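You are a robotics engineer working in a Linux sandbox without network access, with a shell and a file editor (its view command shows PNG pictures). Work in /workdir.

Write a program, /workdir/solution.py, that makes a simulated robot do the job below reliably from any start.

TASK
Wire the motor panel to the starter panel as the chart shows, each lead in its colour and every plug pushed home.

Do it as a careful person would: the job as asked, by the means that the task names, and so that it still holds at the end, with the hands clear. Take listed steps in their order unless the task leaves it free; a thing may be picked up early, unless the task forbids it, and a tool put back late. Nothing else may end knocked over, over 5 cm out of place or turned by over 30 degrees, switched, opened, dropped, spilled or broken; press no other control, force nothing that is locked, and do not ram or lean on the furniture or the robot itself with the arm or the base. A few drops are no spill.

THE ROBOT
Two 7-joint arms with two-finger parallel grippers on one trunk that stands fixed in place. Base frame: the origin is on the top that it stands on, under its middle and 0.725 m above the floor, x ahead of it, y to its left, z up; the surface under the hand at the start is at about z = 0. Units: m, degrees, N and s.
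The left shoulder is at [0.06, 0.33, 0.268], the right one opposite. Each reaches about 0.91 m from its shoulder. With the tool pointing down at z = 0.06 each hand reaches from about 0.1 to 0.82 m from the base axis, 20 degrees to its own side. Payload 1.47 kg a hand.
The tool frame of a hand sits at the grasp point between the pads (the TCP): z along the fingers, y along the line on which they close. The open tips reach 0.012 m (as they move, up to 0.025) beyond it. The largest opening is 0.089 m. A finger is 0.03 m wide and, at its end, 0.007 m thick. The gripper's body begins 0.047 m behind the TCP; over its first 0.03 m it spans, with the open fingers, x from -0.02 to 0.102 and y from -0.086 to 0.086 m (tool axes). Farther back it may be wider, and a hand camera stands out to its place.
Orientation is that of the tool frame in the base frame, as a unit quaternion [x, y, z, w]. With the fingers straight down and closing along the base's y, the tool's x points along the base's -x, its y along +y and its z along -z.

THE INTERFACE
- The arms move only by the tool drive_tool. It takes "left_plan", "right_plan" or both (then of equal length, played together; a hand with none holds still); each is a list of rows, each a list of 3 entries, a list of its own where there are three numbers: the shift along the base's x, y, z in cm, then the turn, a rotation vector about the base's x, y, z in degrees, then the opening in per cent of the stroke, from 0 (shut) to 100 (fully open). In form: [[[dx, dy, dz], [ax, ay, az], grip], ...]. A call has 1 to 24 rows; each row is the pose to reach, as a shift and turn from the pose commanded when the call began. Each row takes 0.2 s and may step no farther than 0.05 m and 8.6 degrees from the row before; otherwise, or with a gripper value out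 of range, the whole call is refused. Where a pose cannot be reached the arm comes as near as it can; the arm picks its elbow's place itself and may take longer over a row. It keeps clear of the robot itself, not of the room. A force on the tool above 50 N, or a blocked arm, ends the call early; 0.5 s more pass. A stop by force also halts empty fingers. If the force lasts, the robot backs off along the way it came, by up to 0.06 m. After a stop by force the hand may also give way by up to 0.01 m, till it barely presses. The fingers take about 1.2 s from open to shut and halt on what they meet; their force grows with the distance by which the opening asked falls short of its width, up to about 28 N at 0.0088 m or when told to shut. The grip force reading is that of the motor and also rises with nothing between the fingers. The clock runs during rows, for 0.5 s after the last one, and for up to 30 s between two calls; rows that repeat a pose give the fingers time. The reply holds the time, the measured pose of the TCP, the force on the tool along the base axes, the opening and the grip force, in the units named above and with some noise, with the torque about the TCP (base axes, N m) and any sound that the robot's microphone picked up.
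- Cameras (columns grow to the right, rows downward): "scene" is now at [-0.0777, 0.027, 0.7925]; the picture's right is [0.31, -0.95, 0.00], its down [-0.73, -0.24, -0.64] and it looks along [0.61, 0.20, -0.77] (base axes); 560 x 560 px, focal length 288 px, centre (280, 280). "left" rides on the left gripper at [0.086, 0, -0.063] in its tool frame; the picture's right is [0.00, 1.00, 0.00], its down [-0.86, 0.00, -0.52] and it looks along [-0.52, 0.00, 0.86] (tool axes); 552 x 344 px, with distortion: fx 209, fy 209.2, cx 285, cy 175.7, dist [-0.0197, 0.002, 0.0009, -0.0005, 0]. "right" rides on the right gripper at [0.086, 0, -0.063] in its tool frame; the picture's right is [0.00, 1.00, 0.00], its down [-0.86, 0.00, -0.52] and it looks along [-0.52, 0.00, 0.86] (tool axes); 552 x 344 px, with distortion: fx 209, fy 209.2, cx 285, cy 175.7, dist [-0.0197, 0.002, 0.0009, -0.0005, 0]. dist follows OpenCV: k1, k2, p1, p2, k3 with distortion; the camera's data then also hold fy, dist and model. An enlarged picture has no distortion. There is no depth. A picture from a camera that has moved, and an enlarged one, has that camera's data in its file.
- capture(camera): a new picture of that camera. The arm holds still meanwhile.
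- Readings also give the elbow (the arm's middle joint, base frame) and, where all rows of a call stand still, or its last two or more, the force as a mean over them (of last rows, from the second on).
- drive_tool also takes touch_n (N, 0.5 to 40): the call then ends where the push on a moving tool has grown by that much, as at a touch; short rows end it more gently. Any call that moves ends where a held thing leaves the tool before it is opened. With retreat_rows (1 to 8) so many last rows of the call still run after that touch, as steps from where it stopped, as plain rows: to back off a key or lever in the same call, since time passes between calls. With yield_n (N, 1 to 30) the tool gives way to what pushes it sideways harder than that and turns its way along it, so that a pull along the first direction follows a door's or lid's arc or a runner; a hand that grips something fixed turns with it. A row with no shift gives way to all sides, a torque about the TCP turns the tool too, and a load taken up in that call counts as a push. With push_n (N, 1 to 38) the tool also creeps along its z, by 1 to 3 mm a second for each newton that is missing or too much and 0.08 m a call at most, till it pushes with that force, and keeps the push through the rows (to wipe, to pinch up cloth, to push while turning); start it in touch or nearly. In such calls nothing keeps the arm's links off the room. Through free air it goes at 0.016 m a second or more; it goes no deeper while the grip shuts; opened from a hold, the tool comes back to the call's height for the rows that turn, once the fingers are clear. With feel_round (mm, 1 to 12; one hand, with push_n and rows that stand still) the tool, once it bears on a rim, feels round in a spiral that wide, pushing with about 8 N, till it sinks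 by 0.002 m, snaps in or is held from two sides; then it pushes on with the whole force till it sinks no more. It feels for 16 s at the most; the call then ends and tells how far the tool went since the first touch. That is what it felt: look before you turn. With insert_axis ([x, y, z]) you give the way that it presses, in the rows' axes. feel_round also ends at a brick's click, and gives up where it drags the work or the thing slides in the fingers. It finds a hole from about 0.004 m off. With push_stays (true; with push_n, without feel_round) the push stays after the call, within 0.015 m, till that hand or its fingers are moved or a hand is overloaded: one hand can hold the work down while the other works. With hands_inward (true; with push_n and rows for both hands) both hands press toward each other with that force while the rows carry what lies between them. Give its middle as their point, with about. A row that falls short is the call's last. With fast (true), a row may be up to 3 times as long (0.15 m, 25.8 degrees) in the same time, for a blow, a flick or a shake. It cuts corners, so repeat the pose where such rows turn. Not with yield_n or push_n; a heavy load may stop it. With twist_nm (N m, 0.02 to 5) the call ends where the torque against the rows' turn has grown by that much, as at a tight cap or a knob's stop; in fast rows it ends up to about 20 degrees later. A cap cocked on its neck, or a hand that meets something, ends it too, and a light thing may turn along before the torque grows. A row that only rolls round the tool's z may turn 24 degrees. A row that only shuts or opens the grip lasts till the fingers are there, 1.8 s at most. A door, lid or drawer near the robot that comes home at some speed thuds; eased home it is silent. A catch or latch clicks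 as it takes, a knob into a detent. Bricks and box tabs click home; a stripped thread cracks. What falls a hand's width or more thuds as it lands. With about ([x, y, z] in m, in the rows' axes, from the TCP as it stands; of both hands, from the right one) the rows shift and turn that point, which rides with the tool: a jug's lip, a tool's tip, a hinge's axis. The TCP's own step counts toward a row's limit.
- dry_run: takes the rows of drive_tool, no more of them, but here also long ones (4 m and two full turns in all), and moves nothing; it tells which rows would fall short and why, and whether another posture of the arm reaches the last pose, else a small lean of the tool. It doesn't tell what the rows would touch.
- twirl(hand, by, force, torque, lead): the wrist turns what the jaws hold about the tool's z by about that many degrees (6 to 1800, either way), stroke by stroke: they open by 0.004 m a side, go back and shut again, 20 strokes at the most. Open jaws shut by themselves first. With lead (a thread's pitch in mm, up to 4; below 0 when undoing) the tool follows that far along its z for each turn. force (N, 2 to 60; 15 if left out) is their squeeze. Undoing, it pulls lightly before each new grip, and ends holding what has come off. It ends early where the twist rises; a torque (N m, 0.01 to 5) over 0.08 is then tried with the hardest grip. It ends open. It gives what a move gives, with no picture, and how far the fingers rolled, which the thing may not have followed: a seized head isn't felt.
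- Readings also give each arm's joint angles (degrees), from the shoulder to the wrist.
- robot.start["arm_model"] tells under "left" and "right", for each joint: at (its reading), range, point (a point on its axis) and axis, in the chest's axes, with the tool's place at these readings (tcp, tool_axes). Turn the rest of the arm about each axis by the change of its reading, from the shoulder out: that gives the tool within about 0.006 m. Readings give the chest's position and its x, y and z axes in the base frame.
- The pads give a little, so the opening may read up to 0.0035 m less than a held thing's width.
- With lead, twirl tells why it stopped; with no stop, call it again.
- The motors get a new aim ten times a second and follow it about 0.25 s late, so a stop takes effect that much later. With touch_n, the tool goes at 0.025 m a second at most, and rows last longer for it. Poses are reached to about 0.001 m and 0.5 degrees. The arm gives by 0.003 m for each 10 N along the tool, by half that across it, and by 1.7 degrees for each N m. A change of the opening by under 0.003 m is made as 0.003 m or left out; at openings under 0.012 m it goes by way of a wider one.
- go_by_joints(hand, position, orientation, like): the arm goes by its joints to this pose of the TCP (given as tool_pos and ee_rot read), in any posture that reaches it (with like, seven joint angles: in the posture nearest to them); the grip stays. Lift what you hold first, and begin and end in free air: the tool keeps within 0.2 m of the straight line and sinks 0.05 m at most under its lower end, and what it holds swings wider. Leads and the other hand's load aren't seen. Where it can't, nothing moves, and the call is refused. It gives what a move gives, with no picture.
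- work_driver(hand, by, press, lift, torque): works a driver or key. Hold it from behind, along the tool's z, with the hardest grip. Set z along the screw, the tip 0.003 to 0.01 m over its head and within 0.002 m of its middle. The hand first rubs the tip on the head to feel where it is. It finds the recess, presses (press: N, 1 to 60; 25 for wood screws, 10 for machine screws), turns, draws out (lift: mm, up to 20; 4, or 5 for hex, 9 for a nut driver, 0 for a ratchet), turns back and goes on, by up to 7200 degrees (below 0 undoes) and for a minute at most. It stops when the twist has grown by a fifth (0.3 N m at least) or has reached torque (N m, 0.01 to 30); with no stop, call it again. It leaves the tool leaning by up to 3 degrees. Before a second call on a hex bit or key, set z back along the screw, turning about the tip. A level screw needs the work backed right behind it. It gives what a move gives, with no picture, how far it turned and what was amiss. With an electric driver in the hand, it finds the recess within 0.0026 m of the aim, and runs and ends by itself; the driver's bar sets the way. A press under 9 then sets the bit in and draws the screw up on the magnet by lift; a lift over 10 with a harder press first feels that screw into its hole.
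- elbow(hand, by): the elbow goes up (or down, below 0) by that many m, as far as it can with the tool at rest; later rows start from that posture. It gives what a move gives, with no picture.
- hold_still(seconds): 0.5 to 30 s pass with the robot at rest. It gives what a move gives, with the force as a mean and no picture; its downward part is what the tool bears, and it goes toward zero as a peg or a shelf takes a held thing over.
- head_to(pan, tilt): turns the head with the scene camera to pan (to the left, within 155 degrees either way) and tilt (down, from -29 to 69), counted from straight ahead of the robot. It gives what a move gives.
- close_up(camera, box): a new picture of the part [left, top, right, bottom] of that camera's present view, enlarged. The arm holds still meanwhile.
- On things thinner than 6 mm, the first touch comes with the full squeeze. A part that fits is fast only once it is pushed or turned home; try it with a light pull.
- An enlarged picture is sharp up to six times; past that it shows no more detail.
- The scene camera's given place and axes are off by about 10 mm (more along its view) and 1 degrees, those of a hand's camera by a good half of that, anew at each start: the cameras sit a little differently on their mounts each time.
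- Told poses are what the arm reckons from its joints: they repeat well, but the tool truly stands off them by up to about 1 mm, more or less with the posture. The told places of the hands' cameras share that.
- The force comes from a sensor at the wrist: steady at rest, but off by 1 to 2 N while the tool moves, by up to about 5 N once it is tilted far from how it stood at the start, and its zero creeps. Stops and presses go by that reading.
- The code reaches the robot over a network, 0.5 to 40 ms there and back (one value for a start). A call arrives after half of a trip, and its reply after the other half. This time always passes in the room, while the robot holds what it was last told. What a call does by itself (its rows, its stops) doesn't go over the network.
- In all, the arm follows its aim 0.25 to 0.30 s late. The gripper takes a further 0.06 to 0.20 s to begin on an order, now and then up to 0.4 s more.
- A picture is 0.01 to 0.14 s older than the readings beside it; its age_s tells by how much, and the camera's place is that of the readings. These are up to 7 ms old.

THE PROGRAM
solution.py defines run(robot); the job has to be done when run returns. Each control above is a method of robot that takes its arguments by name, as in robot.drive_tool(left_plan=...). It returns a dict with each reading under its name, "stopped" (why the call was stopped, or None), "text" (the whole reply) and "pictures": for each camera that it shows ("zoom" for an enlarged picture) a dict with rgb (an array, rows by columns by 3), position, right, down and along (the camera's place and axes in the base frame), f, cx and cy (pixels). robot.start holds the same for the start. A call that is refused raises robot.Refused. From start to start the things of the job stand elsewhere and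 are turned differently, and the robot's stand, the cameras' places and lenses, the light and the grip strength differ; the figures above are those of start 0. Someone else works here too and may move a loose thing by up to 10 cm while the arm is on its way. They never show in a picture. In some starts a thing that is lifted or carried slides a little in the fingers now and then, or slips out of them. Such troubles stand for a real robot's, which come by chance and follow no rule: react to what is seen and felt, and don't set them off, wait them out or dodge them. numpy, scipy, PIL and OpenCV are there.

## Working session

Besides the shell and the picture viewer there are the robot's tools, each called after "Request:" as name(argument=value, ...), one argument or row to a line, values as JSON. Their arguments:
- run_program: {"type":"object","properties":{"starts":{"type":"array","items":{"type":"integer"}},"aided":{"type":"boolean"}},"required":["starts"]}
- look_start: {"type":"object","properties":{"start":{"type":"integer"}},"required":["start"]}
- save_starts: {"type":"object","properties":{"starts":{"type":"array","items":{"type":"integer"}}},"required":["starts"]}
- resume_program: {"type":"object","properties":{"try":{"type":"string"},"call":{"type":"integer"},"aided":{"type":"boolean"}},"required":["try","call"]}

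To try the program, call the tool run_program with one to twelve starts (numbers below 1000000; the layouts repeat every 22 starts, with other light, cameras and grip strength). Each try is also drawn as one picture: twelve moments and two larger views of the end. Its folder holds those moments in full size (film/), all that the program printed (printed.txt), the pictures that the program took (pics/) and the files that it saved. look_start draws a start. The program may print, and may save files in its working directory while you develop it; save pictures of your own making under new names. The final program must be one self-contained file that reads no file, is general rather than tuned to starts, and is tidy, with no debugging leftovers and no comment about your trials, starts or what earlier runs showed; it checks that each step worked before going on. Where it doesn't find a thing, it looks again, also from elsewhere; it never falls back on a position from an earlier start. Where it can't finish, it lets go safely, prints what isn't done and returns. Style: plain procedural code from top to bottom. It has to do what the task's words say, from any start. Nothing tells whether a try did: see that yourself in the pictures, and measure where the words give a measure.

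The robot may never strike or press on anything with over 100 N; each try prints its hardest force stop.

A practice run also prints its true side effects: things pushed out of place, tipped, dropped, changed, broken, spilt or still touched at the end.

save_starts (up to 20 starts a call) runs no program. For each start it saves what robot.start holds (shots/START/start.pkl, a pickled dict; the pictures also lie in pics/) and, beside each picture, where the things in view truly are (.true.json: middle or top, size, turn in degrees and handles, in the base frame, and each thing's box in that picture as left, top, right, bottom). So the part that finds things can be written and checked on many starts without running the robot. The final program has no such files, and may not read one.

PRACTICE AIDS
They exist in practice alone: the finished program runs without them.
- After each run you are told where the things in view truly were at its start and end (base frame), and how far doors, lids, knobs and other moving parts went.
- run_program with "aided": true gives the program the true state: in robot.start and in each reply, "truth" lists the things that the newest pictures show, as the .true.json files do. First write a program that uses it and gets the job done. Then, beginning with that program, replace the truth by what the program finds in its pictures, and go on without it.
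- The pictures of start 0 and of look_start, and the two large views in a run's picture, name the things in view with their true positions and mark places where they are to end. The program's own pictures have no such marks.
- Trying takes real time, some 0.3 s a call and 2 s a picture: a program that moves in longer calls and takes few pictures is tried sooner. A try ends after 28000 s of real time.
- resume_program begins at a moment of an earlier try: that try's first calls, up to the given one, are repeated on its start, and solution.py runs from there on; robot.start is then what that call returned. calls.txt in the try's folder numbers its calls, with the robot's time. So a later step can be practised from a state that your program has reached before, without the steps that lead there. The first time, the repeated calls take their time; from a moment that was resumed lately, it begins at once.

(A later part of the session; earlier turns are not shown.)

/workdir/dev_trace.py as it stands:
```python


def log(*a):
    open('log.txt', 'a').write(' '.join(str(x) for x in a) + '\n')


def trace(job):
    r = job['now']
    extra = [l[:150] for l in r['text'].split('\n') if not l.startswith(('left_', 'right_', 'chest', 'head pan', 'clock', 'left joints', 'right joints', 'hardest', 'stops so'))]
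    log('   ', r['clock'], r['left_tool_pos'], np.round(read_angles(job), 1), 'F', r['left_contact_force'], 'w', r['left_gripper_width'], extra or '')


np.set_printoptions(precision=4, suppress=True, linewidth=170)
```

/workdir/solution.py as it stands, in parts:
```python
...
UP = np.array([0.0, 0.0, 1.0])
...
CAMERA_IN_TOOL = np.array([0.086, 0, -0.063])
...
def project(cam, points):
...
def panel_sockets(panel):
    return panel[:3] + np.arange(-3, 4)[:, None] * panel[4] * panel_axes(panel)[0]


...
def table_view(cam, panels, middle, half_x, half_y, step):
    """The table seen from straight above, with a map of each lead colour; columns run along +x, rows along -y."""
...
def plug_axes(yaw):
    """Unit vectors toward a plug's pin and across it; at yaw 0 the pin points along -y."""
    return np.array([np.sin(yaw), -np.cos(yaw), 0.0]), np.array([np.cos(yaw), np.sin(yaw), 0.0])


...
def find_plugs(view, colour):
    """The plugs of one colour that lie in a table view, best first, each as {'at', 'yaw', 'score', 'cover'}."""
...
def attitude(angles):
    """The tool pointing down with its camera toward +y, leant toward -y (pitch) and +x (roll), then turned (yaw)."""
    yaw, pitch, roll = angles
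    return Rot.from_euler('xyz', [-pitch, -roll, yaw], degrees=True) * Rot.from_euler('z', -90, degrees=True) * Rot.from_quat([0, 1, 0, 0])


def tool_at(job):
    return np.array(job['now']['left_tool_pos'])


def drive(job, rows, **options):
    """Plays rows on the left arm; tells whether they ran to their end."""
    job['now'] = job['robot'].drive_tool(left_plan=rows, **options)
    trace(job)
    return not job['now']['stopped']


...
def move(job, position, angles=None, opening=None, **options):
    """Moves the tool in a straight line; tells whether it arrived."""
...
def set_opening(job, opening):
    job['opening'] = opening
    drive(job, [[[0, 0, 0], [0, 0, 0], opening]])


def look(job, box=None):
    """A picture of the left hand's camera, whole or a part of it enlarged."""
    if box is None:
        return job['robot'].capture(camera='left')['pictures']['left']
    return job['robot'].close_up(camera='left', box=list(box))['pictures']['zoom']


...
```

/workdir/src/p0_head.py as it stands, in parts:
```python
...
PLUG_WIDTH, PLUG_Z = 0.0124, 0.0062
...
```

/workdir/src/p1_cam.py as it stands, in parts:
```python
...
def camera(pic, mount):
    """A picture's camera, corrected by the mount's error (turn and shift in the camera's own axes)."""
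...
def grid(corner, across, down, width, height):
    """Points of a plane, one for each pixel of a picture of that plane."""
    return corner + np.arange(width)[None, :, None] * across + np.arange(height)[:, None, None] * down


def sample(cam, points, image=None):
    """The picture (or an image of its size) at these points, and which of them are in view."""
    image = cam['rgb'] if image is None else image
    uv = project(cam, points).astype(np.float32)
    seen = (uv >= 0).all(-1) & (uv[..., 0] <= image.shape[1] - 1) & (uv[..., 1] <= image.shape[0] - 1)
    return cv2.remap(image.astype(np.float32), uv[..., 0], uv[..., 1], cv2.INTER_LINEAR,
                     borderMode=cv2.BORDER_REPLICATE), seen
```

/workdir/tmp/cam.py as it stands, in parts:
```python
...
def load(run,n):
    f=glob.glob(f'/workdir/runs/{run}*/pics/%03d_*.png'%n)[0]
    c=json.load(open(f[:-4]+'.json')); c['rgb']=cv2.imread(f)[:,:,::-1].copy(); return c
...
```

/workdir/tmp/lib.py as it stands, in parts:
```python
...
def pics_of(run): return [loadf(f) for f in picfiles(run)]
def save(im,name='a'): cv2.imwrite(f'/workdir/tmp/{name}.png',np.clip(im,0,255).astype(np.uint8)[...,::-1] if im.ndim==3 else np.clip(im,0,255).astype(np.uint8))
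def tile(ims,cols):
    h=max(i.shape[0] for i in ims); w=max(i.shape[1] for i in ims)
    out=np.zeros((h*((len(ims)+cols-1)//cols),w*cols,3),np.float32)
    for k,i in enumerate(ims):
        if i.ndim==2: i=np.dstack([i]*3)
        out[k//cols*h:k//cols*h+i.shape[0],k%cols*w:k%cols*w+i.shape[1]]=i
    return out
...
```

Request:
run_program(
  starts=[0,1,2,3,4,5,6,7,8,9,10],
)

```text
start 0: the program ran to its end; ended at 31 s after 26 calls; force stops 0; side effects: none; picture: runs/011_start0/film.png
truly, at the start (base frame, m): brown test lead middle [0.486, 0.273, 0.003]; brown plug middle [0.526, 0.157, 0.006], turned -175.0 degrees; brown plug middle [0.47, 0.151, 0.006], turned -175.0 degrees; black test lead middle [0.838, 0.237, 0.003]; black plug middle [0.857, 0.116, 0.006], turned -180.0 degrees; black plug middle [0.801, 0.119, 0.006], turned 173.0 degrees; grey test lead middle [0.359, 0.376, 0.001]; grey plug middle [0.385, 0.256, 0.006], turned 179.0 degrees; grey plug middle [0.329, 0.257, 0.006], turned 179.0 degrees; red test lead middle [0.743, 0.262, 0.003]; red plug middle [0.728, 0.14, 0.006], turned 161.0 degrees; red plug middle [0.676, 0.16, 0.006], turned 158.0 degrees; yellow test lead middle [0.211, 0.291, 0.003]; yellow plug middle [0.247, 0.173, 0.006], turned -176.0 degrees; yellow plug middle [0.191, 0.169, 0.006], turned -176.0 degrees; blue test lead middle [0.571, 0.306, 0.003]
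truly, at the end (base frame, m): brown test lead middle [0.486, 0.273, 0.003]; brown plug middle [0.526, 0.157, 0.006], turned -175.0 degrees; brown plug middle [0.47, 0.151, 0.006], turned -175.0 degrees; black test lead middle [0.838, 0.237, 0.003]; black plug middle [0.857, 0.116, 0.006], turned -180.0 degrees; black plug middle [0.801, 0.119, 0.006], turned 173.0 degrees; grey test lead middle [0.359, 0.376, 0.001]; grey plug middle [0.385, 0.256, 0.006], turned 179.0 degrees; grey plug middle [0.329, 0.257, 0.006], turned 179.0 degrees; red test lead middle [0.743, 0.262, 0.003]; red plug middle [0.728, 0.14, 0.006], turned 161.0 degrees; red plug middle [0.676, 0.16, 0.006], turned 158.0 degrees; yellow test lead middle [0.211, 0.291, 0.003]; yellow plug middle [0.247, 0.173, 0.006], turned -176.0 degrees; yellow plug middle [0.191, 0.169, 0.006], turned -176.0 degrees; blue test lead middle [0.571, 0.306, 0.003]

start 1: the program ran to its end; ended at 27 s after 26 calls; force stops 0; side effects: none; picture: runs/011_start1/film.png
truly, at the start (base frame, m): brown test lead middle [0.55, 0.332, 0.003]; brown plug middle [0.593, 0.217, 0.006], turned -173.0 degrees; brown plug middle [0.537, 0.21, 0.006], turned -173.0 degrees; black test lead middle [0.835, 0.263, 0.003]; black plug middle [0.854, 0.142, 0.006], turned 176.0 degrees; black plug middle [0.798, 0.146, 0.006], turned 176.0 degrees; grey test lead middle [0.296, 0.318, 0.004]; grey plug middle [0.327, 0.198, 0.006], turned -177.0 degrees; grey plug middle [0.275, 0.197, 0.006], turned 179.0 degrees; red test lead middle [0.716, 0.284, 0.003]; red plug middle [0.728, 0.162, 0.006], turned 172.0 degrees; red plug middle [0.672, 0.17, 0.006], turned 172.0 degrees; yellow test lead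 middle [0.231, 0.37, 0.001]; yellow plug middle [0.226, 0.252, 0.006], turned 162.0 degrees; yellow plug middle [0.173, 0.258, 0.006], turned 165.0 degrees; blue test lead middle [0.565, 0.238, 0.004]
truly, at the end (base frame, m): brown test lead middle [0.55, 0.332, 0.003]; brown plug middle [0.593, 0.217, 0.006], turned -173.0 degrees; brown plug middle [0.537, 0.21, 0.006], turned -173.0 degrees; black test lead middle [0.835, 0.263, 0.003]; black plug middle [0.854, 0.142, 0.006], turned 176.0 degrees; black plug middle [0.798, 0.146, 0.006], turned 176.0 degrees; grey test lead middle [0.296, 0.318, 0.004]; grey plug middle [0.327, 0.198, 0.006], turned -177.0 degrees; grey plug middle [0.275, 0.197, 0.006], turned 179.0 degrees; red test lead middle [0.716, 0.284, 0.003]; red plug middle [0.728, 0.162, 0.006], turned 172.0 degrees; red plug middle [0.672, 0.17, 0.006], turned 172.0 degrees; yellow test lead middle [0.231, 0.37, 0.001]; yellow plug middle [0.226, 0.252, 0.006], turned 162.0 degrees; yellow plug middle [0.173, 0.258, 0.006], turned 165.0 degrees; blue test lead middle [0.565, 0.238, 0.004]

start 2: the program ran to its end; ended at 29 s after 26 calls; force stops 0; side effects: none; picture: runs/011_start2/film.png
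truly, at the start (base frame, m): brown test lead middle [0.482, 0.258, 0.003]; brown plug middle [0.529, 0.144, 0.006], turned -170.0 degrees; brown plug middle [0.474, 0.135, 0.006], turned -170.0 degrees; black test lead middle [0.882, 0.235, 0.003]; black plug middle [0.873, 0.112, 0.006], turned 163.0 degrees; black plug middle [0.82, 0.128, 0.006], turned 163.0 degrees; grey test lead middle [0.296, 0.255, 0.003]; grey plug middle [0.325, 0.136, 0.006], turned -180.0 degrees; grey plug middle [0.269, 0.135, 0.006], turned -180.0 degrees; red test lead middle [0.719, 0.256, 0.003]; red plug middle [0.727, 0.133, 0.006], turned 171.0 degrees; red plug middle [0.672, 0.142, 0.006], turned 171.0 degrees; yellow test lead middle [0.191, 0.16, 0.003]; yellow plug middle [0.195, 0.037, 0.006], turned 169.0 degrees; yellow plug middle [0.14, 0.048, 0.006], turned 169.0 degrees; blue test lead middle [0.586, 0.303, 0.003]
truly, at the end (base frame, m): brown test lead middle [0.482, 0.258, 0.003]; brown plug middle [0.529, 0.144, 0.006], turned -170.0 degrees; brown plug middle [0.474, 0.135, 0.006], turned -170.0 degrees; black test lead middle [0.882, 0.235, 0.003]; black plug middle [0.873, 0.112, 0.006], turned 163.0 degrees; black plug middle [0.82, 0.128, 0.006], turned 163.0 degrees; grey test lead middle [0.296, 0.255, 0.003]; grey plug middle [0.325, 0.136, 0.006], turned -180.0 degrees; grey plug middle [0.269, 0.135, 0.006], turned -180.0 degrees; red test lead middle [0.719, 0.256, 0.003]; red plug middle [0.727, 0.133, 0.006], turned 171.0 degrees; red plug middle [0.672, 0.142, 0.006], turned 171.0 degrees; yellow test lead middle [0.191, 0.16, 0.003]; yellow plug middle [0.195, 0.037, 0.006], turned 169.0 degrees; yellow plug middle [0.14, 0.048, 0.006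], turned 169.0 degrees; blue test lead middle [0.586, 0.303, 0.003]

start 3: the program ran to its end; ended at 30 s after 26 calls; force stops 0; side effects: none; picture: runs/011_start3/film.png
truly, at the start (base frame, m): brown test lead middle [0.56, 0.245, 0.003]; brown plug middle [0.529, 0.126, 0.006], turned 152.0 degrees; brown plug middle [0.479, 0.151, 0.006], turned 153.0 degrees; black test lead middle [0.754, 0.193, 0.003]; black plug middle [0.84, 0.105, 0.006], turned -148.0 degrees; black plug middle [0.793, 0.075, 0.006], turned -148.0 degrees; grey test lead middle [0.277, 0.272, 0.003]; grey plug middle [0.337, 0.164, 0.006], turned -161.0 degrees; grey plug middle [0.283, 0.149, 0.006], turned -170.0 degrees; red test lead middle [0.648, 0.259, 0.005]; red plug middle [0.724, 0.16, 0.006], turned -156.0 degrees; red plug middle [0.673, 0.14, 0.006], turned -154.0 degrees; yellow test lead middle [0.2, 0.199, 0.003]; yellow plug middle [0.182, 0.076, 0.006], turned 159.0 degrees; yellow plug middle [0.131, 0.099, 0.006], turned 158.0 degrees; blue test lead middle [0.604, 0.281, 0.005]
truly, at the end (base frame, m): brown test lead middle [0.56, 0.245, 0.003]; brown plug middle [0.529, 0.126, 0.006], turned 152.0 degrees; brown plug middle [0.479, 0.151, 0.006], turned 153.0 degrees; black test lead middle [0.754, 0.193, 0.003]; black plug middle [0.84, 0.105, 0.006], turned -148.0 degrees; black plug middle [0.793, 0.075, 0.006], turned -148.0 degrees; grey test lead middle [0.277, 0.272, 0.003]; grey plug middle [0.337, 0.164, 0.006], turned -161.0 degrees; grey plug middle [0.283, 0.149, 0.006], turned -170.0 degrees; red test lead middle [0.648, 0.259, 0.005]; red plug middle [0.724, 0.16, 0.006], turned -156.0 degrees; red plug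 middle [0.673, 0.14, 0.006], turned -154.0 degrees; yellow test lead middle [0.2, 0.199, 0.003]; yellow plug middle [0.182, 0.076, 0.006], turned 159.0 degrees; yellow plug middle [0.131, 0.099, 0.006], turned 158.0 degrees; blue test lead middle [0.604, 0.281, 0.005]

start 4: the program ran to its end; ended at 28 s after 26 calls; force stops 0; side effects: none; picture: runs/011_start4/film.png
truly, at the start (base frame, m): brown test lead middle [0.498, 0.303, 0.003]; brown plug middle [0.524, 0.182, 0.006], turned 179.0 degrees; brown plug middle [0.468, 0.183, 0.006], turned 179.0 degrees; black test lead middle [0.795, 0.237, 0.003]; black plug middle [0.853, 0.128, 0.006], turned -165.0 degrees; black plug middle [0.799, 0.114, 0.006], turned -165.0 degrees; grey test lead middle [0.28, 0.334, 0.003]; grey plug middle [0.338, 0.225, 0.006], turned -168.0 degrees; grey plug middle [0.284, 0.212, 0.007], turned -168.0 degrees; red test lead middle [0.691, 0.301, 0.003]; red plug middle [0.714, 0.18, 0.006], turned 177.0 degrees; red plug middle [0.658, 0.183, 0.006], turned 177.0 degrees; yellow test lead middle [0.252, 0.306, 0.004]; yellow plug middle [0.24, 0.184, 0.006], turned 162.0 degrees; yellow plug middle [0.187, 0.202, 0.006], turned 161.0 degrees; blue test lead middle [0.593, 0.253, 0.003]
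truly, at the end (base frame, m): brown test lead middle [0.498, 0.303, 0.003]; brown plug middle [0.524, 0.182, 0.006], turned 179.0 degrees; brown plug middle [0.468, 0.183, 0.006], turned 179.0 degrees; black test lead middle [0.795, 0.237, 0.003]; black plug middle [0.853, 0.128, 0.006], turned -165.0 degrees; black plug middle [0.799, 0.114, 0.006], turned -165.0 degrees; grey test lead middle [0.28, 0.334, 0.003]; grey plug middle [0.338, 0.225, 0.006], turned -168.0 degrees; grey plug middle [0.284, 0.212, 0.007], turned -168.0 degrees; red test lead middle [0.691, 0.301, 0.003]; red plug middle [0.714, 0.18, 0.006], turned 177.0 degrees; red plug middle [0.658, 0.183, 0.006], turned 177.0 degrees; yellow test lead middle [0.252, 0.306, 0.004]; yellow plug middle [0.24, 0.184, 0.006], turned 162.0 degrees; yellow plug middle [0.187, 0.202, 0.006], turned 161.0 degrees; blue test lead middle [0.593, 0.253, 0.003]

start 5: the program ran to its end; ended at 29 s after 26 calls; force stops 0; side effects: none; picture: runs/011_start5/film.png
truly, at the start (base frame, m): brown test lead middle [0.473, 0.32, 0.003]; brown plug middle [0.528, 0.21, 0.006], turned -167.0 degrees; brown plug middle [0.473, 0.197, 0.006], turned -167.0 degrees; black test lead middle [0.841, 0.261, 0.003]; black plug middle [0.872, 0.142, 0.006], turned -178.0 degrees; black plug middle [0.816, 0.141, 0.006], turned -178.0 degrees; grey test lead middle [0.307, 0.255, 0.003]; grey plug middle [0.339, 0.136, 0.006], turned -178.0 degrees; grey plug middle [0.283, 0.134, 0.006], turned -178.0 degrees; red test lead middle [0.746, 0.268, 0.003]; red plug middle [0.785, 0.151, 0.006], turned -175.0 degrees; red plug middle [0.729, 0.146, 0.006], turned -175.0 degrees; yellow test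 lead middle [0.187, 0.29, 0.003]; yellow plug middle [0.193, 0.168, 0.006], turned 170.0 degrees; yellow plug middle [0.138, 0.178, 0.006], turned 170.0 degrees; blue test lead middle [0.657, 0.293, 0.003]
truly, at the end (base frame, m): brown test lead middle [0.473, 0.32, 0.003]; brown plug middle [0.528, 0.21, 0.006], turned -167.0 degrees; brown plug middle [0.473, 0.197, 0.006], turned -167.0 degrees; black test lead middle [0.841, 0.261, 0.003]; black plug middle [0.872, 0.142, 0.006], turned -178.0 degrees; black plug middle [0.816, 0.141, 0.006], turned -178.0 degrees; grey test lead middle [0.307, 0.255, 0.003]; grey plug middle [0.339, 0.136, 0.006], turned -178.0 degrees; grey plug middle [0.283, 0.134, 0.006], turned -178.0 degrees; red test lead middle [0.746, 0.268, 0.003]; red plug middle [0.785, 0.151, 0.006], turned -175.0 degrees; red plug middle [0.729, 0.146, 0.006], turned -175.0 degrees; yellow test lead middle [0.187, 0.29, 0.003]; yellow plug middle [0.193, 0.168, 0.006], turned 170.0 degrees; yellow plug middle [0.138, 0.178, 0.006], turned 170.0 degrees; blue test lead middle [0.657, 0.293, 0.003]

start 6: the program ran to its end; ended at 29 s after 26 calls; force stops 0; side effects: none; picture: runs/011_start6/film.png
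truly, at the start (base frame, m): brown test lead middle [0.503, 0.298, 0.003]; brown plug middle [0.514, 0.175, 0.006], turned 175.0 degrees; brown plug middle [0.465, 0.182, 0.006], turned 170.0 degrees; black test lead middle [0.734, 0.312, 0.005]; black plug middle [0.815, 0.224, 0.006], turned -148.0 degrees; black plug middle [0.78, 0.197, 0.006], turned -153.0 degrees; grey test lead middle [0.259, 0.347, 0.003]; grey plug middle [0.311, 0.225, 0.006], turned -165.0 degrees; grey plug middle [0.255, 0.235, 0.006], turned -161.0 degrees; red test lead middle [0.702, 0.298, 0.004]; red plug middle [0.723, 0.165, 0.006], turned -180.0 degrees; red plug middle [0.661, 0.194, 0.006], turned -179.0 degrees; yellow test lead middle [0.209, 0.271, 0.003]; yellow plug middle [0.206, 0.151, 0.006], turned 163.0 degrees; yellow plug middle [0.15, 0.16, 0.006], turned 161.0 degrees; blue test lead middle [0.59, 0.279, 0.003]
truly, at the end (base frame, m): brown test lead middle [0.503, 0.298, 0.003]; brown plug middle [0.514, 0.175, 0.006], turned 175.0 degrees; brown plug middle [0.465, 0.182, 0.006], turned 170.0 degrees; black test lead middle [0.734, 0.312, 0.005]; black plug middle [0.815, 0.224, 0.006], turned -148.0 degrees; black plug middle [0.78, 0.197, 0.006], turned -153.0 degrees; grey test lead middle [0.259, 0.347, 0.003]; grey plug middle [0.311, 0.225, 0.006], turned -165.0 degrees; grey plug middle [0.255, 0.235, 0.006], turned -161.0 degrees; red test lead middle [0.702, 0.298, 0.004]; red plug middle [0.723, 0.165, 0.006], turned -180.0 degrees; red plug middle [0.661, 0.194, 0.006], turned -179.0 degrees; yellow test lead middle [0.209, 0.271, 0.003]; yellow plug middle [0.206, 0.151, 0.006], turned 163.0 degrees; yellow plug middle [0.15, 0.16, 0.006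], turned 161.0 degrees; blue test lead middle [0.59, 0.279, 0.003]

start 7: the program ran to its end; ended at 29 s after 26 calls; force stops 0; side effects: none; picture: runs/011_start7/film.png
truly, at the start (base frame, m): brown test lead middle [0.494, 0.273, 0.003]; brown plug middle [0.516, 0.151, 0.006], turned 177.0 degrees; brown plug middle [0.46, 0.154, 0.006], turned 177.0 degrees; black test lead middle [0.836, 0.216, 0.003]; black plug middle [0.867, 0.097, 0.006], turned -178.0 degrees; black plug middle [0.811, 0.095, 0.006], turned -178.0 degrees; grey test lead middle [0.288, 0.281, 0.005]; grey plug middle [0.336, 0.166, 0.006], turned -171.0 degrees; grey plug middle [0.284, 0.16, 0.006], turned -168.0 degrees; red test lead middle [0.695, 0.267, 0.003]; red plug middle [0.726, 0.148, 0.006], turned -178.0 degrees; red plug middle [0.67, 0.147, 0.006], turned -178.0 degrees; yellow test lead middle [0.212, 0.223, 0.004]; yellow plug middle [0.19, 0.103, 0.006], turned 159.0 degrees; yellow plug middle [0.14, 0.124, 0.006], turned 157.0 degrees; blue test lead middle [0.591, 0.297, 0.003]
truly, at the end (base frame, m): brown test lead middle [0.494, 0.273, 0.003]; brown plug middle [0.516, 0.151, 0.006], turned 177.0 degrees; brown plug middle [0.46, 0.154, 0.006], turned 177.0 degrees; black test lead middle [0.836, 0.216, 0.003]; black plug middle [0.867, 0.097, 0.006], turned -178.0 degrees; black plug middle [0.811, 0.095, 0.006], turned -178.0 degrees; grey test lead middle [0.288, 0.281, 0.005]; grey plug middle [0.336, 0.166, 0.006], turned -171.0 degrees; grey plug middle [0.284, 0.16, 0.006], turned -168.0 degrees; red test lead middle [0.695, 0.267, 0.003]; red plug middle [0.726, 0.148, 0.006], turned -178.0 degrees; red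 plug middle [0.67, 0.147, 0.006], turned -178.0 degrees; yellow test lead middle [0.212, 0.223, 0.004]; yellow plug middle [0.19, 0.103, 0.006], turned 159.0 degrees; yellow plug middle [0.14, 0.124, 0.006], turned 157.0 degrees; blue test lead middle [0.591, 0.297, 0.003]

start 8: the program ran to its end; ended at 28 s after 26 calls; force stops 0; side effects: none; picture: runs/011_start8/film.png
truly, at the start (base frame, m): brown test lead middle [0.52, 0.259, 0.003]; brown plug middle [0.539, 0.137, 0.006], turned 176.0 degrees; brown plug middle [0.483, 0.141, 0.006], turned 176.0 degrees; black test lead middle [0.806, 0.294, 0.003]; black plug middle [0.827, 0.172, 0.006], turned -178.0 degrees; black plug middle [0.778, 0.177, 0.006], turned 177.0 degrees; grey test lead middle [0.399, 0.336, 0.003]; grey plug middle [0.4, 0.212, 0.006], turned 167.0 degrees; grey plug middle [0.345, 0.225, 0.006], turned 167.0 degrees; red test lead middle [0.733, 0.247, 0.003]; red plug middle [0.731, 0.126, 0.006], turned 166.0 degrees; red plug middle [0.676, 0.137, 0.006], turned 164.0 degrees; yellow test lead middle [0.249, 0.371, 0.001]; yellow plug middle [0.248, 0.248, 0.006], turned 166.0 degrees; yellow plug middle [0.193, 0.261, 0.006], turned 166.0 degrees; blue test lead middle [0.608, 0.286, 0.003]
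truly, at the end (base frame, m): brown test lead middle [0.52, 0.259, 0.003]; brown plug middle [0.539, 0.137, 0.006], turned 176.0 degrees; brown plug middle [0.483, 0.141, 0.006], turned 176.0 degrees; black test lead middle [0.806, 0.294, 0.003]; black plug middle [0.827, 0.172, 0.006], turned -178.0 degrees; black plug middle [0.778, 0.177, 0.006], turned 177.0 degrees; grey test lead middle [0.399, 0.336, 0.003]; grey plug middle [0.4, 0.212, 0.006], turned 167.0 degrees; grey plug middle [0.345, 0.225, 0.006], turned 167.0 degrees; red test lead middle [0.733, 0.247, 0.003]; red plug middle [0.731, 0.126, 0.006], turned 166.0 degrees; red plug middle [0.676, 0.137, 0.006], turned 164.0 degrees; yellow test lead middle [0.249, 0.371, 0.001]; yellow plug middle [0.248, 0.248, 0.006], turned 166.0 degrees; yellow plug middle [0.193, 0.261, 0.006], turned 166.0 degrees; blue test lead middle [0.608, 0.286, 0.003]

start 9: the program ran to its end; ended at 28 s after 26 calls; force stops 0; side effects: none; picture: runs/011_start9/film.png
truly, at the start (base frame, m): brown test lead middle [0.481, 0.322, 0.003]; brown plug middle [0.52, 0.201, 0.006], turned -167.0 degrees; brown plug middle [0.473, 0.206, 0.006], turned -171.0 degrees; black test lead middle [0.822, 0.324, 0.003]; black plug middle [0.804, 0.202, 0.006], turned 159.0 degrees; black plug middle [0.752, 0.222, 0.006], turned 159.0 degrees; grey test lead middle [0.297, 0.326, 0.003]; grey plug middle [0.342, 0.211, 0.006], turned -172.0 degrees; grey plug middle [0.286, 0.203, 0.006], turned -172.0 degrees; red test lead middle [0.681, 0.259, 0.003]; red plug middle [0.726, 0.144, 0.006], turned -172.0 degrees; red plug middle [0.67, 0.137, 0.006], turned -172.0 degrees; yellow test lead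 middle [0.093, 0.116, 0.003]; yellow plug middle [0.176, 0.026, 0.006], turned -151.0 degrees; yellow plug middle [0.127, -0.002, 0.006], turned -151.0 degrees; blue test lead middle [0.589, 0.293, 0.003]
truly, at the end (base frame, m): brown test lead middle [0.481, 0.322, 0.003]; brown plug middle [0.52, 0.201, 0.006], turned -167.0 degrees; brown plug middle [0.473, 0.206, 0.006], turned -171.0 degrees; black test lead middle [0.822, 0.324, 0.003]; black plug middle [0.804, 0.202, 0.006], turned 159.0 degrees; black plug middle [0.752, 0.222, 0.006], turned 159.0 degrees; grey test lead middle [0.297, 0.326, 0.003]; grey plug middle [0.342, 0.211, 0.006], turned -172.0 degrees; grey plug middle [0.286, 0.203, 0.006], turned -172.0 degrees; red test lead middle [0.681, 0.259, 0.003]; red plug middle [0.726, 0.144, 0.006], turned -172.0 degrees; red plug middle [0.67, 0.137, 0.006], turned -172.0 degrees; yellow test lead middle [0.093, 0.116, 0.003]; yellow plug middle [0.176, 0.026, 0.006], turned -151.0 degrees; yellow plug middle [0.127, -0.002, 0.006], turned -151.0 degrees; blue test lead middle [0.589, 0.293, 0.003]

start 10: the program ran to its end; ended at 29 s after 26 calls; force stops 0; side effects: none; picture: runs/011_start10/film.png
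truly, at the start (base frame, m): brown test lead middle [0.516, 0.263, 0.004]; brown plug middle [0.519, 0.145, 0.006], turned 167.0 degrees; brown plug middle [0.465, 0.146, 0.006], turned 168.0 degrees; black test lead middle [0.829, 0.246, 0.003]; black plug middle [0.87, 0.13, 0.006], turned -173.0 degrees; black plug middle [0.815, 0.123, 0.006], turned -173.0 degrees; grey test lead middle [0.266, 0.324, 0.003]; grey plug middle [0.327, 0.217, 0.006], turned -164.0 degrees; grey plug middle [0.273, 0.201, 0.006], turned -164.0 degrees; red test lead middle [0.726, 0.244, 0.003]; red plug middle [0.751, 0.124, 0.006], turned 178.0 degrees; red plug middle [0.695, 0.126, 0.006], turned 178.0 degrees; yellow test lead middle [0.21, 0.174, 0.003]; yellow plug middle [0.213, 0.051, 0.006], turned 168.0 degrees; yellow plug middle [0.158, 0.063, 0.006], turned 168.0 degrees; blue test lead middle [0.583, 0.286, 0.004]
truly, at the end (base frame, m): brown test lead middle [0.516, 0.263, 0.004]; brown plug middle [0.519, 0.145, 0.006], turned 167.0 degrees; brown plug middle [0.465, 0.146, 0.006], turned 168.0 degrees; black test lead middle [0.829, 0.246, 0.003]; black plug middle [0.87, 0.13, 0.006], turned -173.0 degrees; black plug middle [0.815, 0.123, 0.006], turned -173.0 degrees; grey test lead middle [0.266, 0.324, 0.003]; grey plug middle [0.327, 0.217, 0.006], turned -164.0 degrees; grey plug middle [0.273, 0.201, 0.006], turned -164.0 degrees; red test lead middle [0.726, 0.244, 0.003]; red plug middle [0.751, 0.124, 0.006], turned 178.0 degrees; red plug middle [0.695, 0.126, 0.006], turned 178.0 degrees; yellow test lead middle [0.21, 0.174, 0.003]; yellow plug middle [0.213, 0.051, 0.006], turned 168.0 degrees; yellow plug middle [0.158, 0.063, 0.006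], turned 168.0 degrees; blue test lead middle [0.583, 0.286, 0.004]
```

```bash
cd /workdir/tmp; cat >> lib.py <<'EOF'
def cal_of(run):
    l=open(f'/workdir/runs/{run}/log.txt').read().split('\n'); l=[x for x in l if x.startswith('[')][0]
    i=l.index('] [['); j=l.index(']] ')
    return np.array(eval(l[:i+1])),[np.array(p) for p in eval(l[i+2:j+2])]
EOF
python - <<'EOF'
from lib import *
ims=[]
for s in range(11):
    P=pics_of(f'011_start{s}'); m,p=cal_of(f'011_start{s}')
    pts=grid(np.array([0.06,0.43,PLUG_Z]),np.array([0.0016,0,0]),np.array([0,-0.0016,0]),550,280)
    a,sa=sample(camera(P[-3],m),pts); b,sb=sample(camera(P[-2],m),pts)
    im=np.where((sa&(pts[...,0]<0.5))[...,None],a,b*sb[...,None]).copy()
    cv2.putText(im,str(s),(5,270),0,0.8,(255,0,255),2)
    ims.append(im)
save(tile(ims,3))
EOF
```

```text
(no output)
```

View /workdir/tmp/a.png

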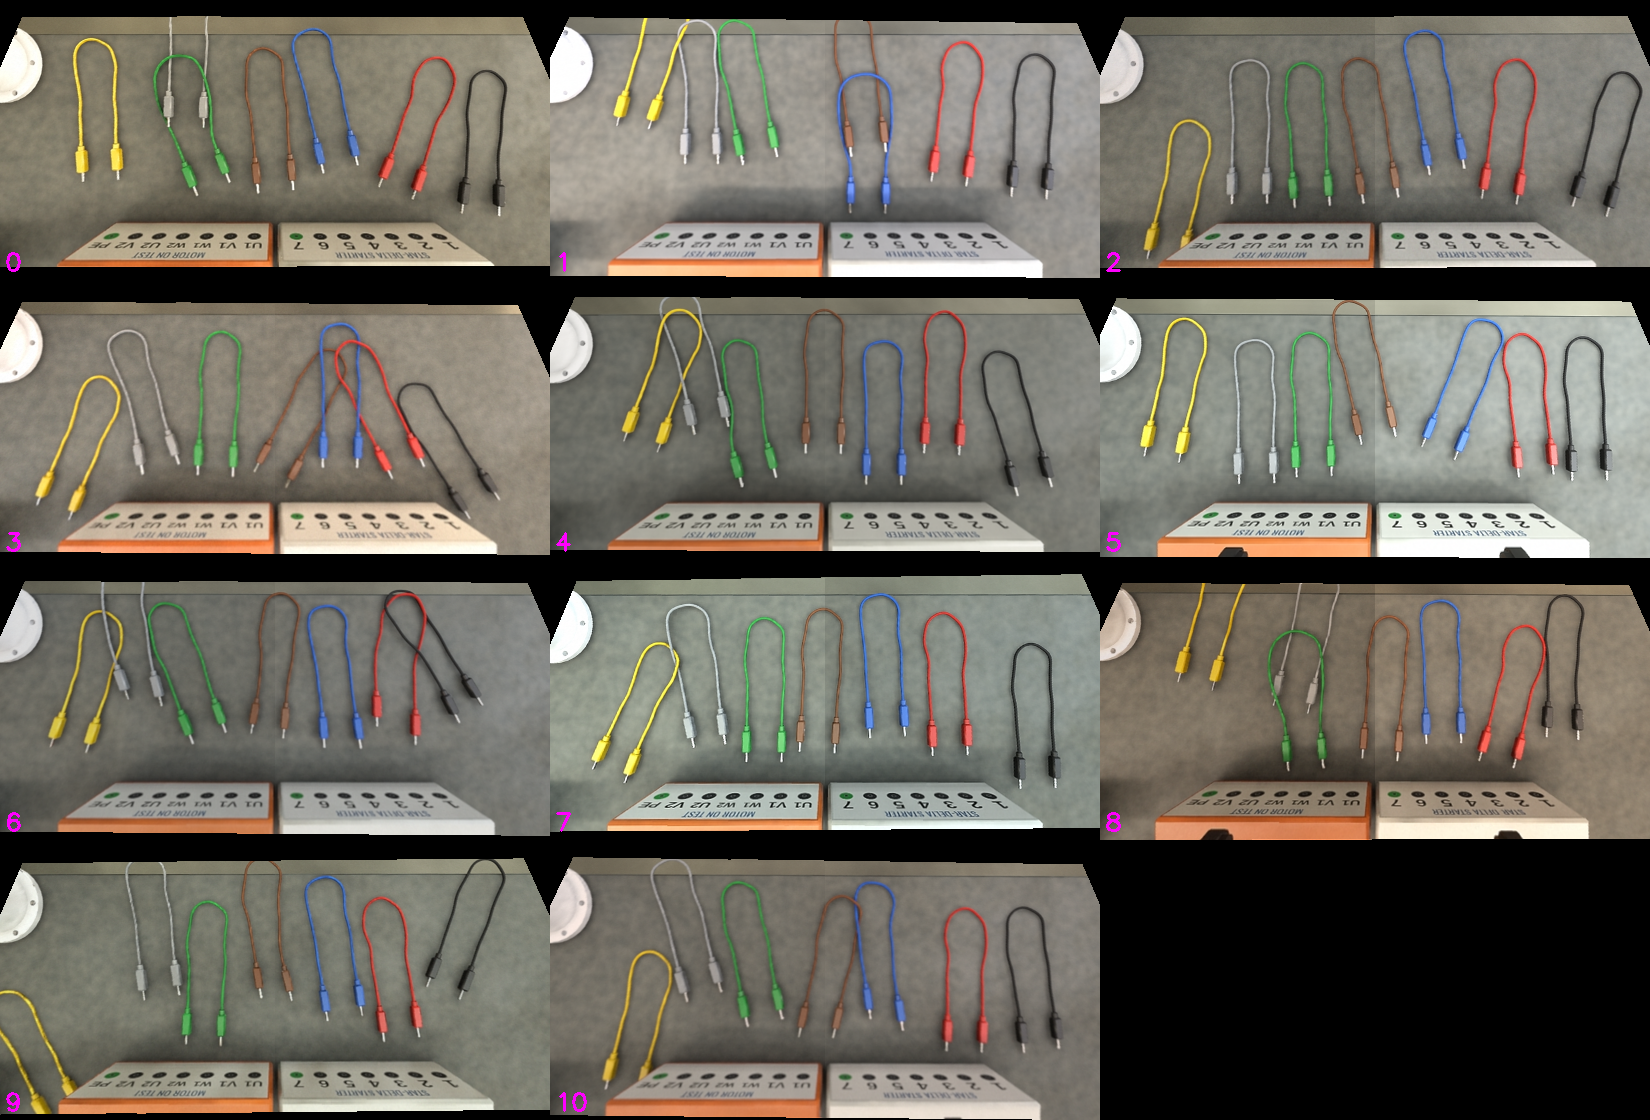

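```bash
cd /workdir; python - <<'EOF'
import pickle
print({s:pickle.load(open(f'shots/{s}/start.pkl','rb'))['left_tool_pos'] for s in range(24)})
EOF
cat > exp_ops.py <<'EOF'


import pickle
WIRING = {'brown': (6, 13), 'black': (5, 12), 'grey': (4, 11), 'red': (2, 10), 'yellow': (1, 9), 'blue': (3, 8), 'green': (0, 7)}
STILL = [[0, 0, 0], [0, 0, 0], 0]

def quick_begin(robot, cal):
    job = {'robot': robot, 'now': robot.start, 'opening': 100}
    shift = np.array([0.48, -0.14, 0.48]) - robot.start['right_tool_pos']
    n = int(np.linalg.norm(shift) / 0.04) + 1
    robot.drive_tool(right_plan=[[list(100 * shift * k / n), [0, 0, 0], 100] for k in range(1, n + 1)])
    job['angles'] = np.array([0, 0.0, 0])
    job['now'] = robot.go_by_joints(hand='left', position=[0.5, 0.2, 0.25], orientation=list(attitude(job['angles']).as_quat()), like=[15, 0, 0, 110, 0, 70, 105])
    job['mount'], job['panels'] = np.array(cal[0]), [np.array(p) for p in cal[1]]
    job['sockets'] = np.vstack([panel_sockets(p) for p in job['panels']])
    return job

def top(job, x, y=0.26, opening=100):
    ang = (0, -10, 10 * (x > 0.6))
    move(job, np.array([x, y, 0.36]) - attitude(ang).apply(CAMERA_IN_TOOL), ang, opening)
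    cam = camera(look(job, [115, 0, 455, 214]), job['mount'])
    return table_view(cam, job['panels'], [x + 0.05 * (x > 0.6), y - 0.06], 0.25, 0.2, 0.0008)

def loose(job, v, colour, least=0.7):
    return sorted([p for p in find_plugs(v, colour) if p['score'] > least and not (p['at'][1] < 0.11 and 0.24 < p['at'][0] < 0.76)][:2], key=lambda p: p['at'][0])

def take(job, plug, roll=0, refine=True, z=0.0275):
    ahead, _ = plug_axes(plug['yaw'])
    yaw = np.degrees(plug['yaw'])
    move(job, plug['at'] * [1, 1, 0] - 0.01 * ahead + 0.006 * UP - attitude((yaw, 0, roll)).apply([0, 0, 0.114]), (yaw, 0, roll), 100)
    v = table_view(camera(look(job, [165, 65, 405, 216]), job['mount']), job['panels'], plug['at'], 0.07, 0.07, 0.0004)
    near = [p for p in find_plugs(v, plug['colour']) if np.linalg.norm(p['at'] - plug['at']) < 0.02]
    log('near', plug['at'], yaw, [(p['at'], np.degrees(p['yaw']), p['score']) for p in near])
    plug = near[0] if near and refine else plug
    ahead, _ = plug_axes(plug['yaw'])
    ang = (np.degrees(plug['yaw']), 0, roll)
    axis = attitude(ang).apply([0, 0, 1])
    tip = plug['at'] * [1, 1, 0] - 0.01 * ahead + (z - 0.0257 + 0.017 * np.sin(np.radians(roll))) * UP
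    at = tip - 0.0257 * axis
    move(job, at + 0.07 * UP, ang, 26)
    move(job, at + 0.02 * UP)
    move(job, at, touch_n=6)
    if roll:
        move(job, at - 0.004 * np.sin(np.radians(roll)) * UP, opening=0)
    set_opening(job, 0)
    return at, ahead

def insert(job, n, dx=0, dz=0, release=True, push=25):
    pre = job['sockets'][n] + [dx, 0.043, 0.0214 + dz]
    if np.linalg.norm(tool_at(job) - pre) > 0.04:
        move(job, pre * [1, 1, 0] + [0, 0.015, 0.11], (0, 0, 0))
    move(job, pre)
    look(job, [205, 215, 365, 315])
    drive(job, [STILL] * 3, push_n=push, insert_axis=[0, -1, 0], feel_round=4)
    log(job['now']['text'].split('\n')[-6:])
    look(job, [205, 215, 365, 315])
    if release:
        set_opening(job, 26)
        move(job, tool_at(job) + 0.07 * UP)

def plough(job, plug, y=0.27):
    at, ahead = take(job, plug)
    move(job, np.array([at[0], y + 0.01, 0.029]), (0, 0, 0))
    set_opening(job, 26)
    move(job, tool_at(job) + 0.07 * UP)

def scene(job, at):
    pic = job['robot'].capture(camera='scene')['pictures']['scene']
    u, v = project(camera(pic, np.zeros(6)), np.array(at))
    return lambda h: job['robot'].close_up(camera='scene', box=[int(u - h), int(v - h), int(u + h), int(v + h)])
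EOF
cat > exp3.py <<'EOF'

def twist(job):
    lo, hi = loose(job, top(job, 0.33), 'grey')
    at, ahead = take(job, hi)
    move(job, at + 0.08 * UP - 0.02 * ahead)
    insert(job, 4)
    lo, = loose(job, top(job, 0.33), 'grey')[:1]
    at, ahead = take(job, lo)
    move(job, at + 0.08 * UP - 0.02 * ahead)
    shot = scene(job, [0.5, 0.2, 0.05])
    move(job, np.array([0.55, 0.2, 0.12]), (0, 0, 0))
    shot(90)
    insert(job, 11)
    top(job, 0.5)
    shot(90)

def feel(job):
    lo, hi = loose(job, top(job, 0.38), 'green')
    at, ahead = take(job, lo)
    move(job, at + 0.08 * UP - 0.02 * ahead)
    move(job, job['sockets'][2] + [0, 0.06, 0.0214], (0, 0, 0))
    log('small')
    for d in ([0.3, 0, 0], [0.3, 0, 0], [0.3, 0, 0], [-0.3, 0, 0], [-0.3, 0, 0], [0, 0, 0.3], [0, 0, 0.3], [0, 0, -0.3], [0, -5, 0], [0, -5, 0], [0, 10, 0], [0, -5, 0], [0, -5, 0], [0, 0, 0], [0, 0, 0]):
        drive(job, [[[v / 10 for v in d], [0, 0, 0], 0]])
    for dx, dz in ((0, 0), (0.002, 0), (0, 0.0025), (0, -0.0025), (-0.003, 0.002)):
        log('offset', dx, dz)
        insert(job, 2, dx, dz, release=False)
        drive(job, [[[0, 1, 0], [0, 0, 0], 0]], touch_n=3)
        move(job, tool_at(job) + [0, 0.03, 0])

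def far(job):
    v = top(job, 0.7)
    log([(p['at'], p['score']) for p in find_plugs(v, 'black')])
    at, ahead = take(job, {'at': np.array([0.816, 0.140, 0.006]), 'yaw': np.radians(2), 'colour': 'black'}, 20, False)
    look(job, [205, 215, 365, 315])
    move(job, at + [-0.04, 0.02, 0.08])
    insert(job, 5)
    v = top(job, 0.7)
    log([(p['at'], np.degrees(p['yaw']), p['score']) for p in find_plugs(v, 'black')])
    for x, y in ((0.72, 0.17), (0.6, 0.18), (0.6, 0.28), (0.45, 0.3)):
        move(job, np.array([x, y, 0.1]), (30, 0, 0))
        for yaw in (70, 80, 90, 100, 120):
            text = job['robot'].dry_run(left_plan=[[[0, 0, 0], [0, 0, yaw - 30], 100], [[0, 0, -7.2], [0, 0, yaw - 30], 100]])['text']
            log(x, y, yaw, job['now']['left_joint angles'], text[:260])

def push_back(colours):
    def go(job):
        for colour, x in colours:
            for end in (0, 1):
                plugs = [p for p in loose(job, top(job, x), colour, 0.5) if p['at'][1] < 0.26]
                if plugs:
                    plough(job, min(plugs, key=lambda p: p['at'][1]), 0.275)
        top(job, 0.42)
        job['robot'].hold_still(seconds=20)
        top(job, 0.42)
    return go

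def hoist(job):
    plugs = loose(job, top(job, 0.22, 0.2), 'yellow')
    shot = scene(job, [0.35, 0.1, 0.3])
    move(job, np.array([0.35, 0.1, 0.3]), (-60, 0, 0), 26)
    set_opening(job, 26)
    shot(55)
    move(job, np.array([0.35, 0.1, 0.3]), (30, 0, 0), 26)
    shot(55)
    at, ahead = take(job, plugs[-1])
    move(job, at + 0.08 * UP - 0.02 * ahead)
    shot = scene(job, [0.35, 0.25, 0.15])
    move(job, np.array([0.25, 0.15, 0.25]), (0, 0, 0))
    shot(130)
    move(job, np.array([0.3, 0.2, 0.42]), (0, 0, 0))
    shot(130)
    move(job, np.array([0.38, 0.22, 0.42]), (0, 0, 0))
    shot(130)
    job['robot'].hold_still(seconds=1)
    shot(130)
    move(job, np.array([0.38, 0.22, 0.34]), (0, 0, 0))
    shot(130)
    move(job, np.array([0.5, 0.22, 0.24]), (0, 0, 0))
    shot(130)
    insert(job, 9)
    top(job, 0.42)

def run(robot):
    s = min(STARTS, key=lambda s: np.linalg.norm(np.subtract(STARTS[s], robot.start['left_tool_pos'])))
    job = quick_begin(robot, CALS[s])
    {2: twist, 7: feel, 5: far, 3: push_back((('brown', 0.5), ('grey', 0.33))), 4: hoist, 8: push_back((('grey', 0.38),))}[s](job)
EOF
cat > mkcal.py <<'EOF'
import sys,pickle
sys.path.insert(0,'tmp')
from lib import *
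print('STARTS =',{s:pickle.load(open(f'shots/{s}/start.pkl','rb'))['left_tool_pos'] for s in range(11)})
print('CALS =',{s:(cal_of(f'011_start{s}')[0].round(6).tolist(),[p.round(6).tolist() for p in cal_of(f'011_start{s}')[1]]) for s in range(11)})
EOF
python mkcal.py > exp_cals.py
cat src/p*.py dev_trace.py exp_cals.py exp_ops.py exp3.py > solution.py
```

```text
{0: [0.3485, 0.3042, 0.3467], 1: [0.2441, 0.6855, 0.3936], 2: [0.3584, 0.2928, 0.3273], 3: [0.3438, 0.3092, 0.3634], 4: [0.4424, 0.413, 0.3084], 5: [0.3474, 0.3047, 0.3622], 6: [0.3964, 0.3671, 0.4006], 7: [0.3364, 0.3179, 0.3899], 8: [0.363, 0.2872, 0.3509], 9: [0.2995, 0.2525, 0.4031], 10: [0.3709, 0.2761, 0.303], 11: [0.4615, 0.3608, 0.3014], 12: [0.4395, 0.4244, 0.3967], 13: [0.3379, 0.3167, 0.3979], 14: [0.358, 0.2943, 0.3685], 15: [0.3539, 0.3855, 0.3839], 16: [0.3493, 0.3031, 0.3657], 17: [0.3641, 0.2862, 0.3493], 18: [0.3993, 0.2933, 0.3432], 19: [0.4228, 0.4228, 0.3615], 20: [0.3903, 0.4303, 0.3306], 21: [0.4057, 0.3782, 0.2968], 22: [0.3616, 0.3671, 0.3286], 23: [0.4002, 0.313, 0.3793]}
```

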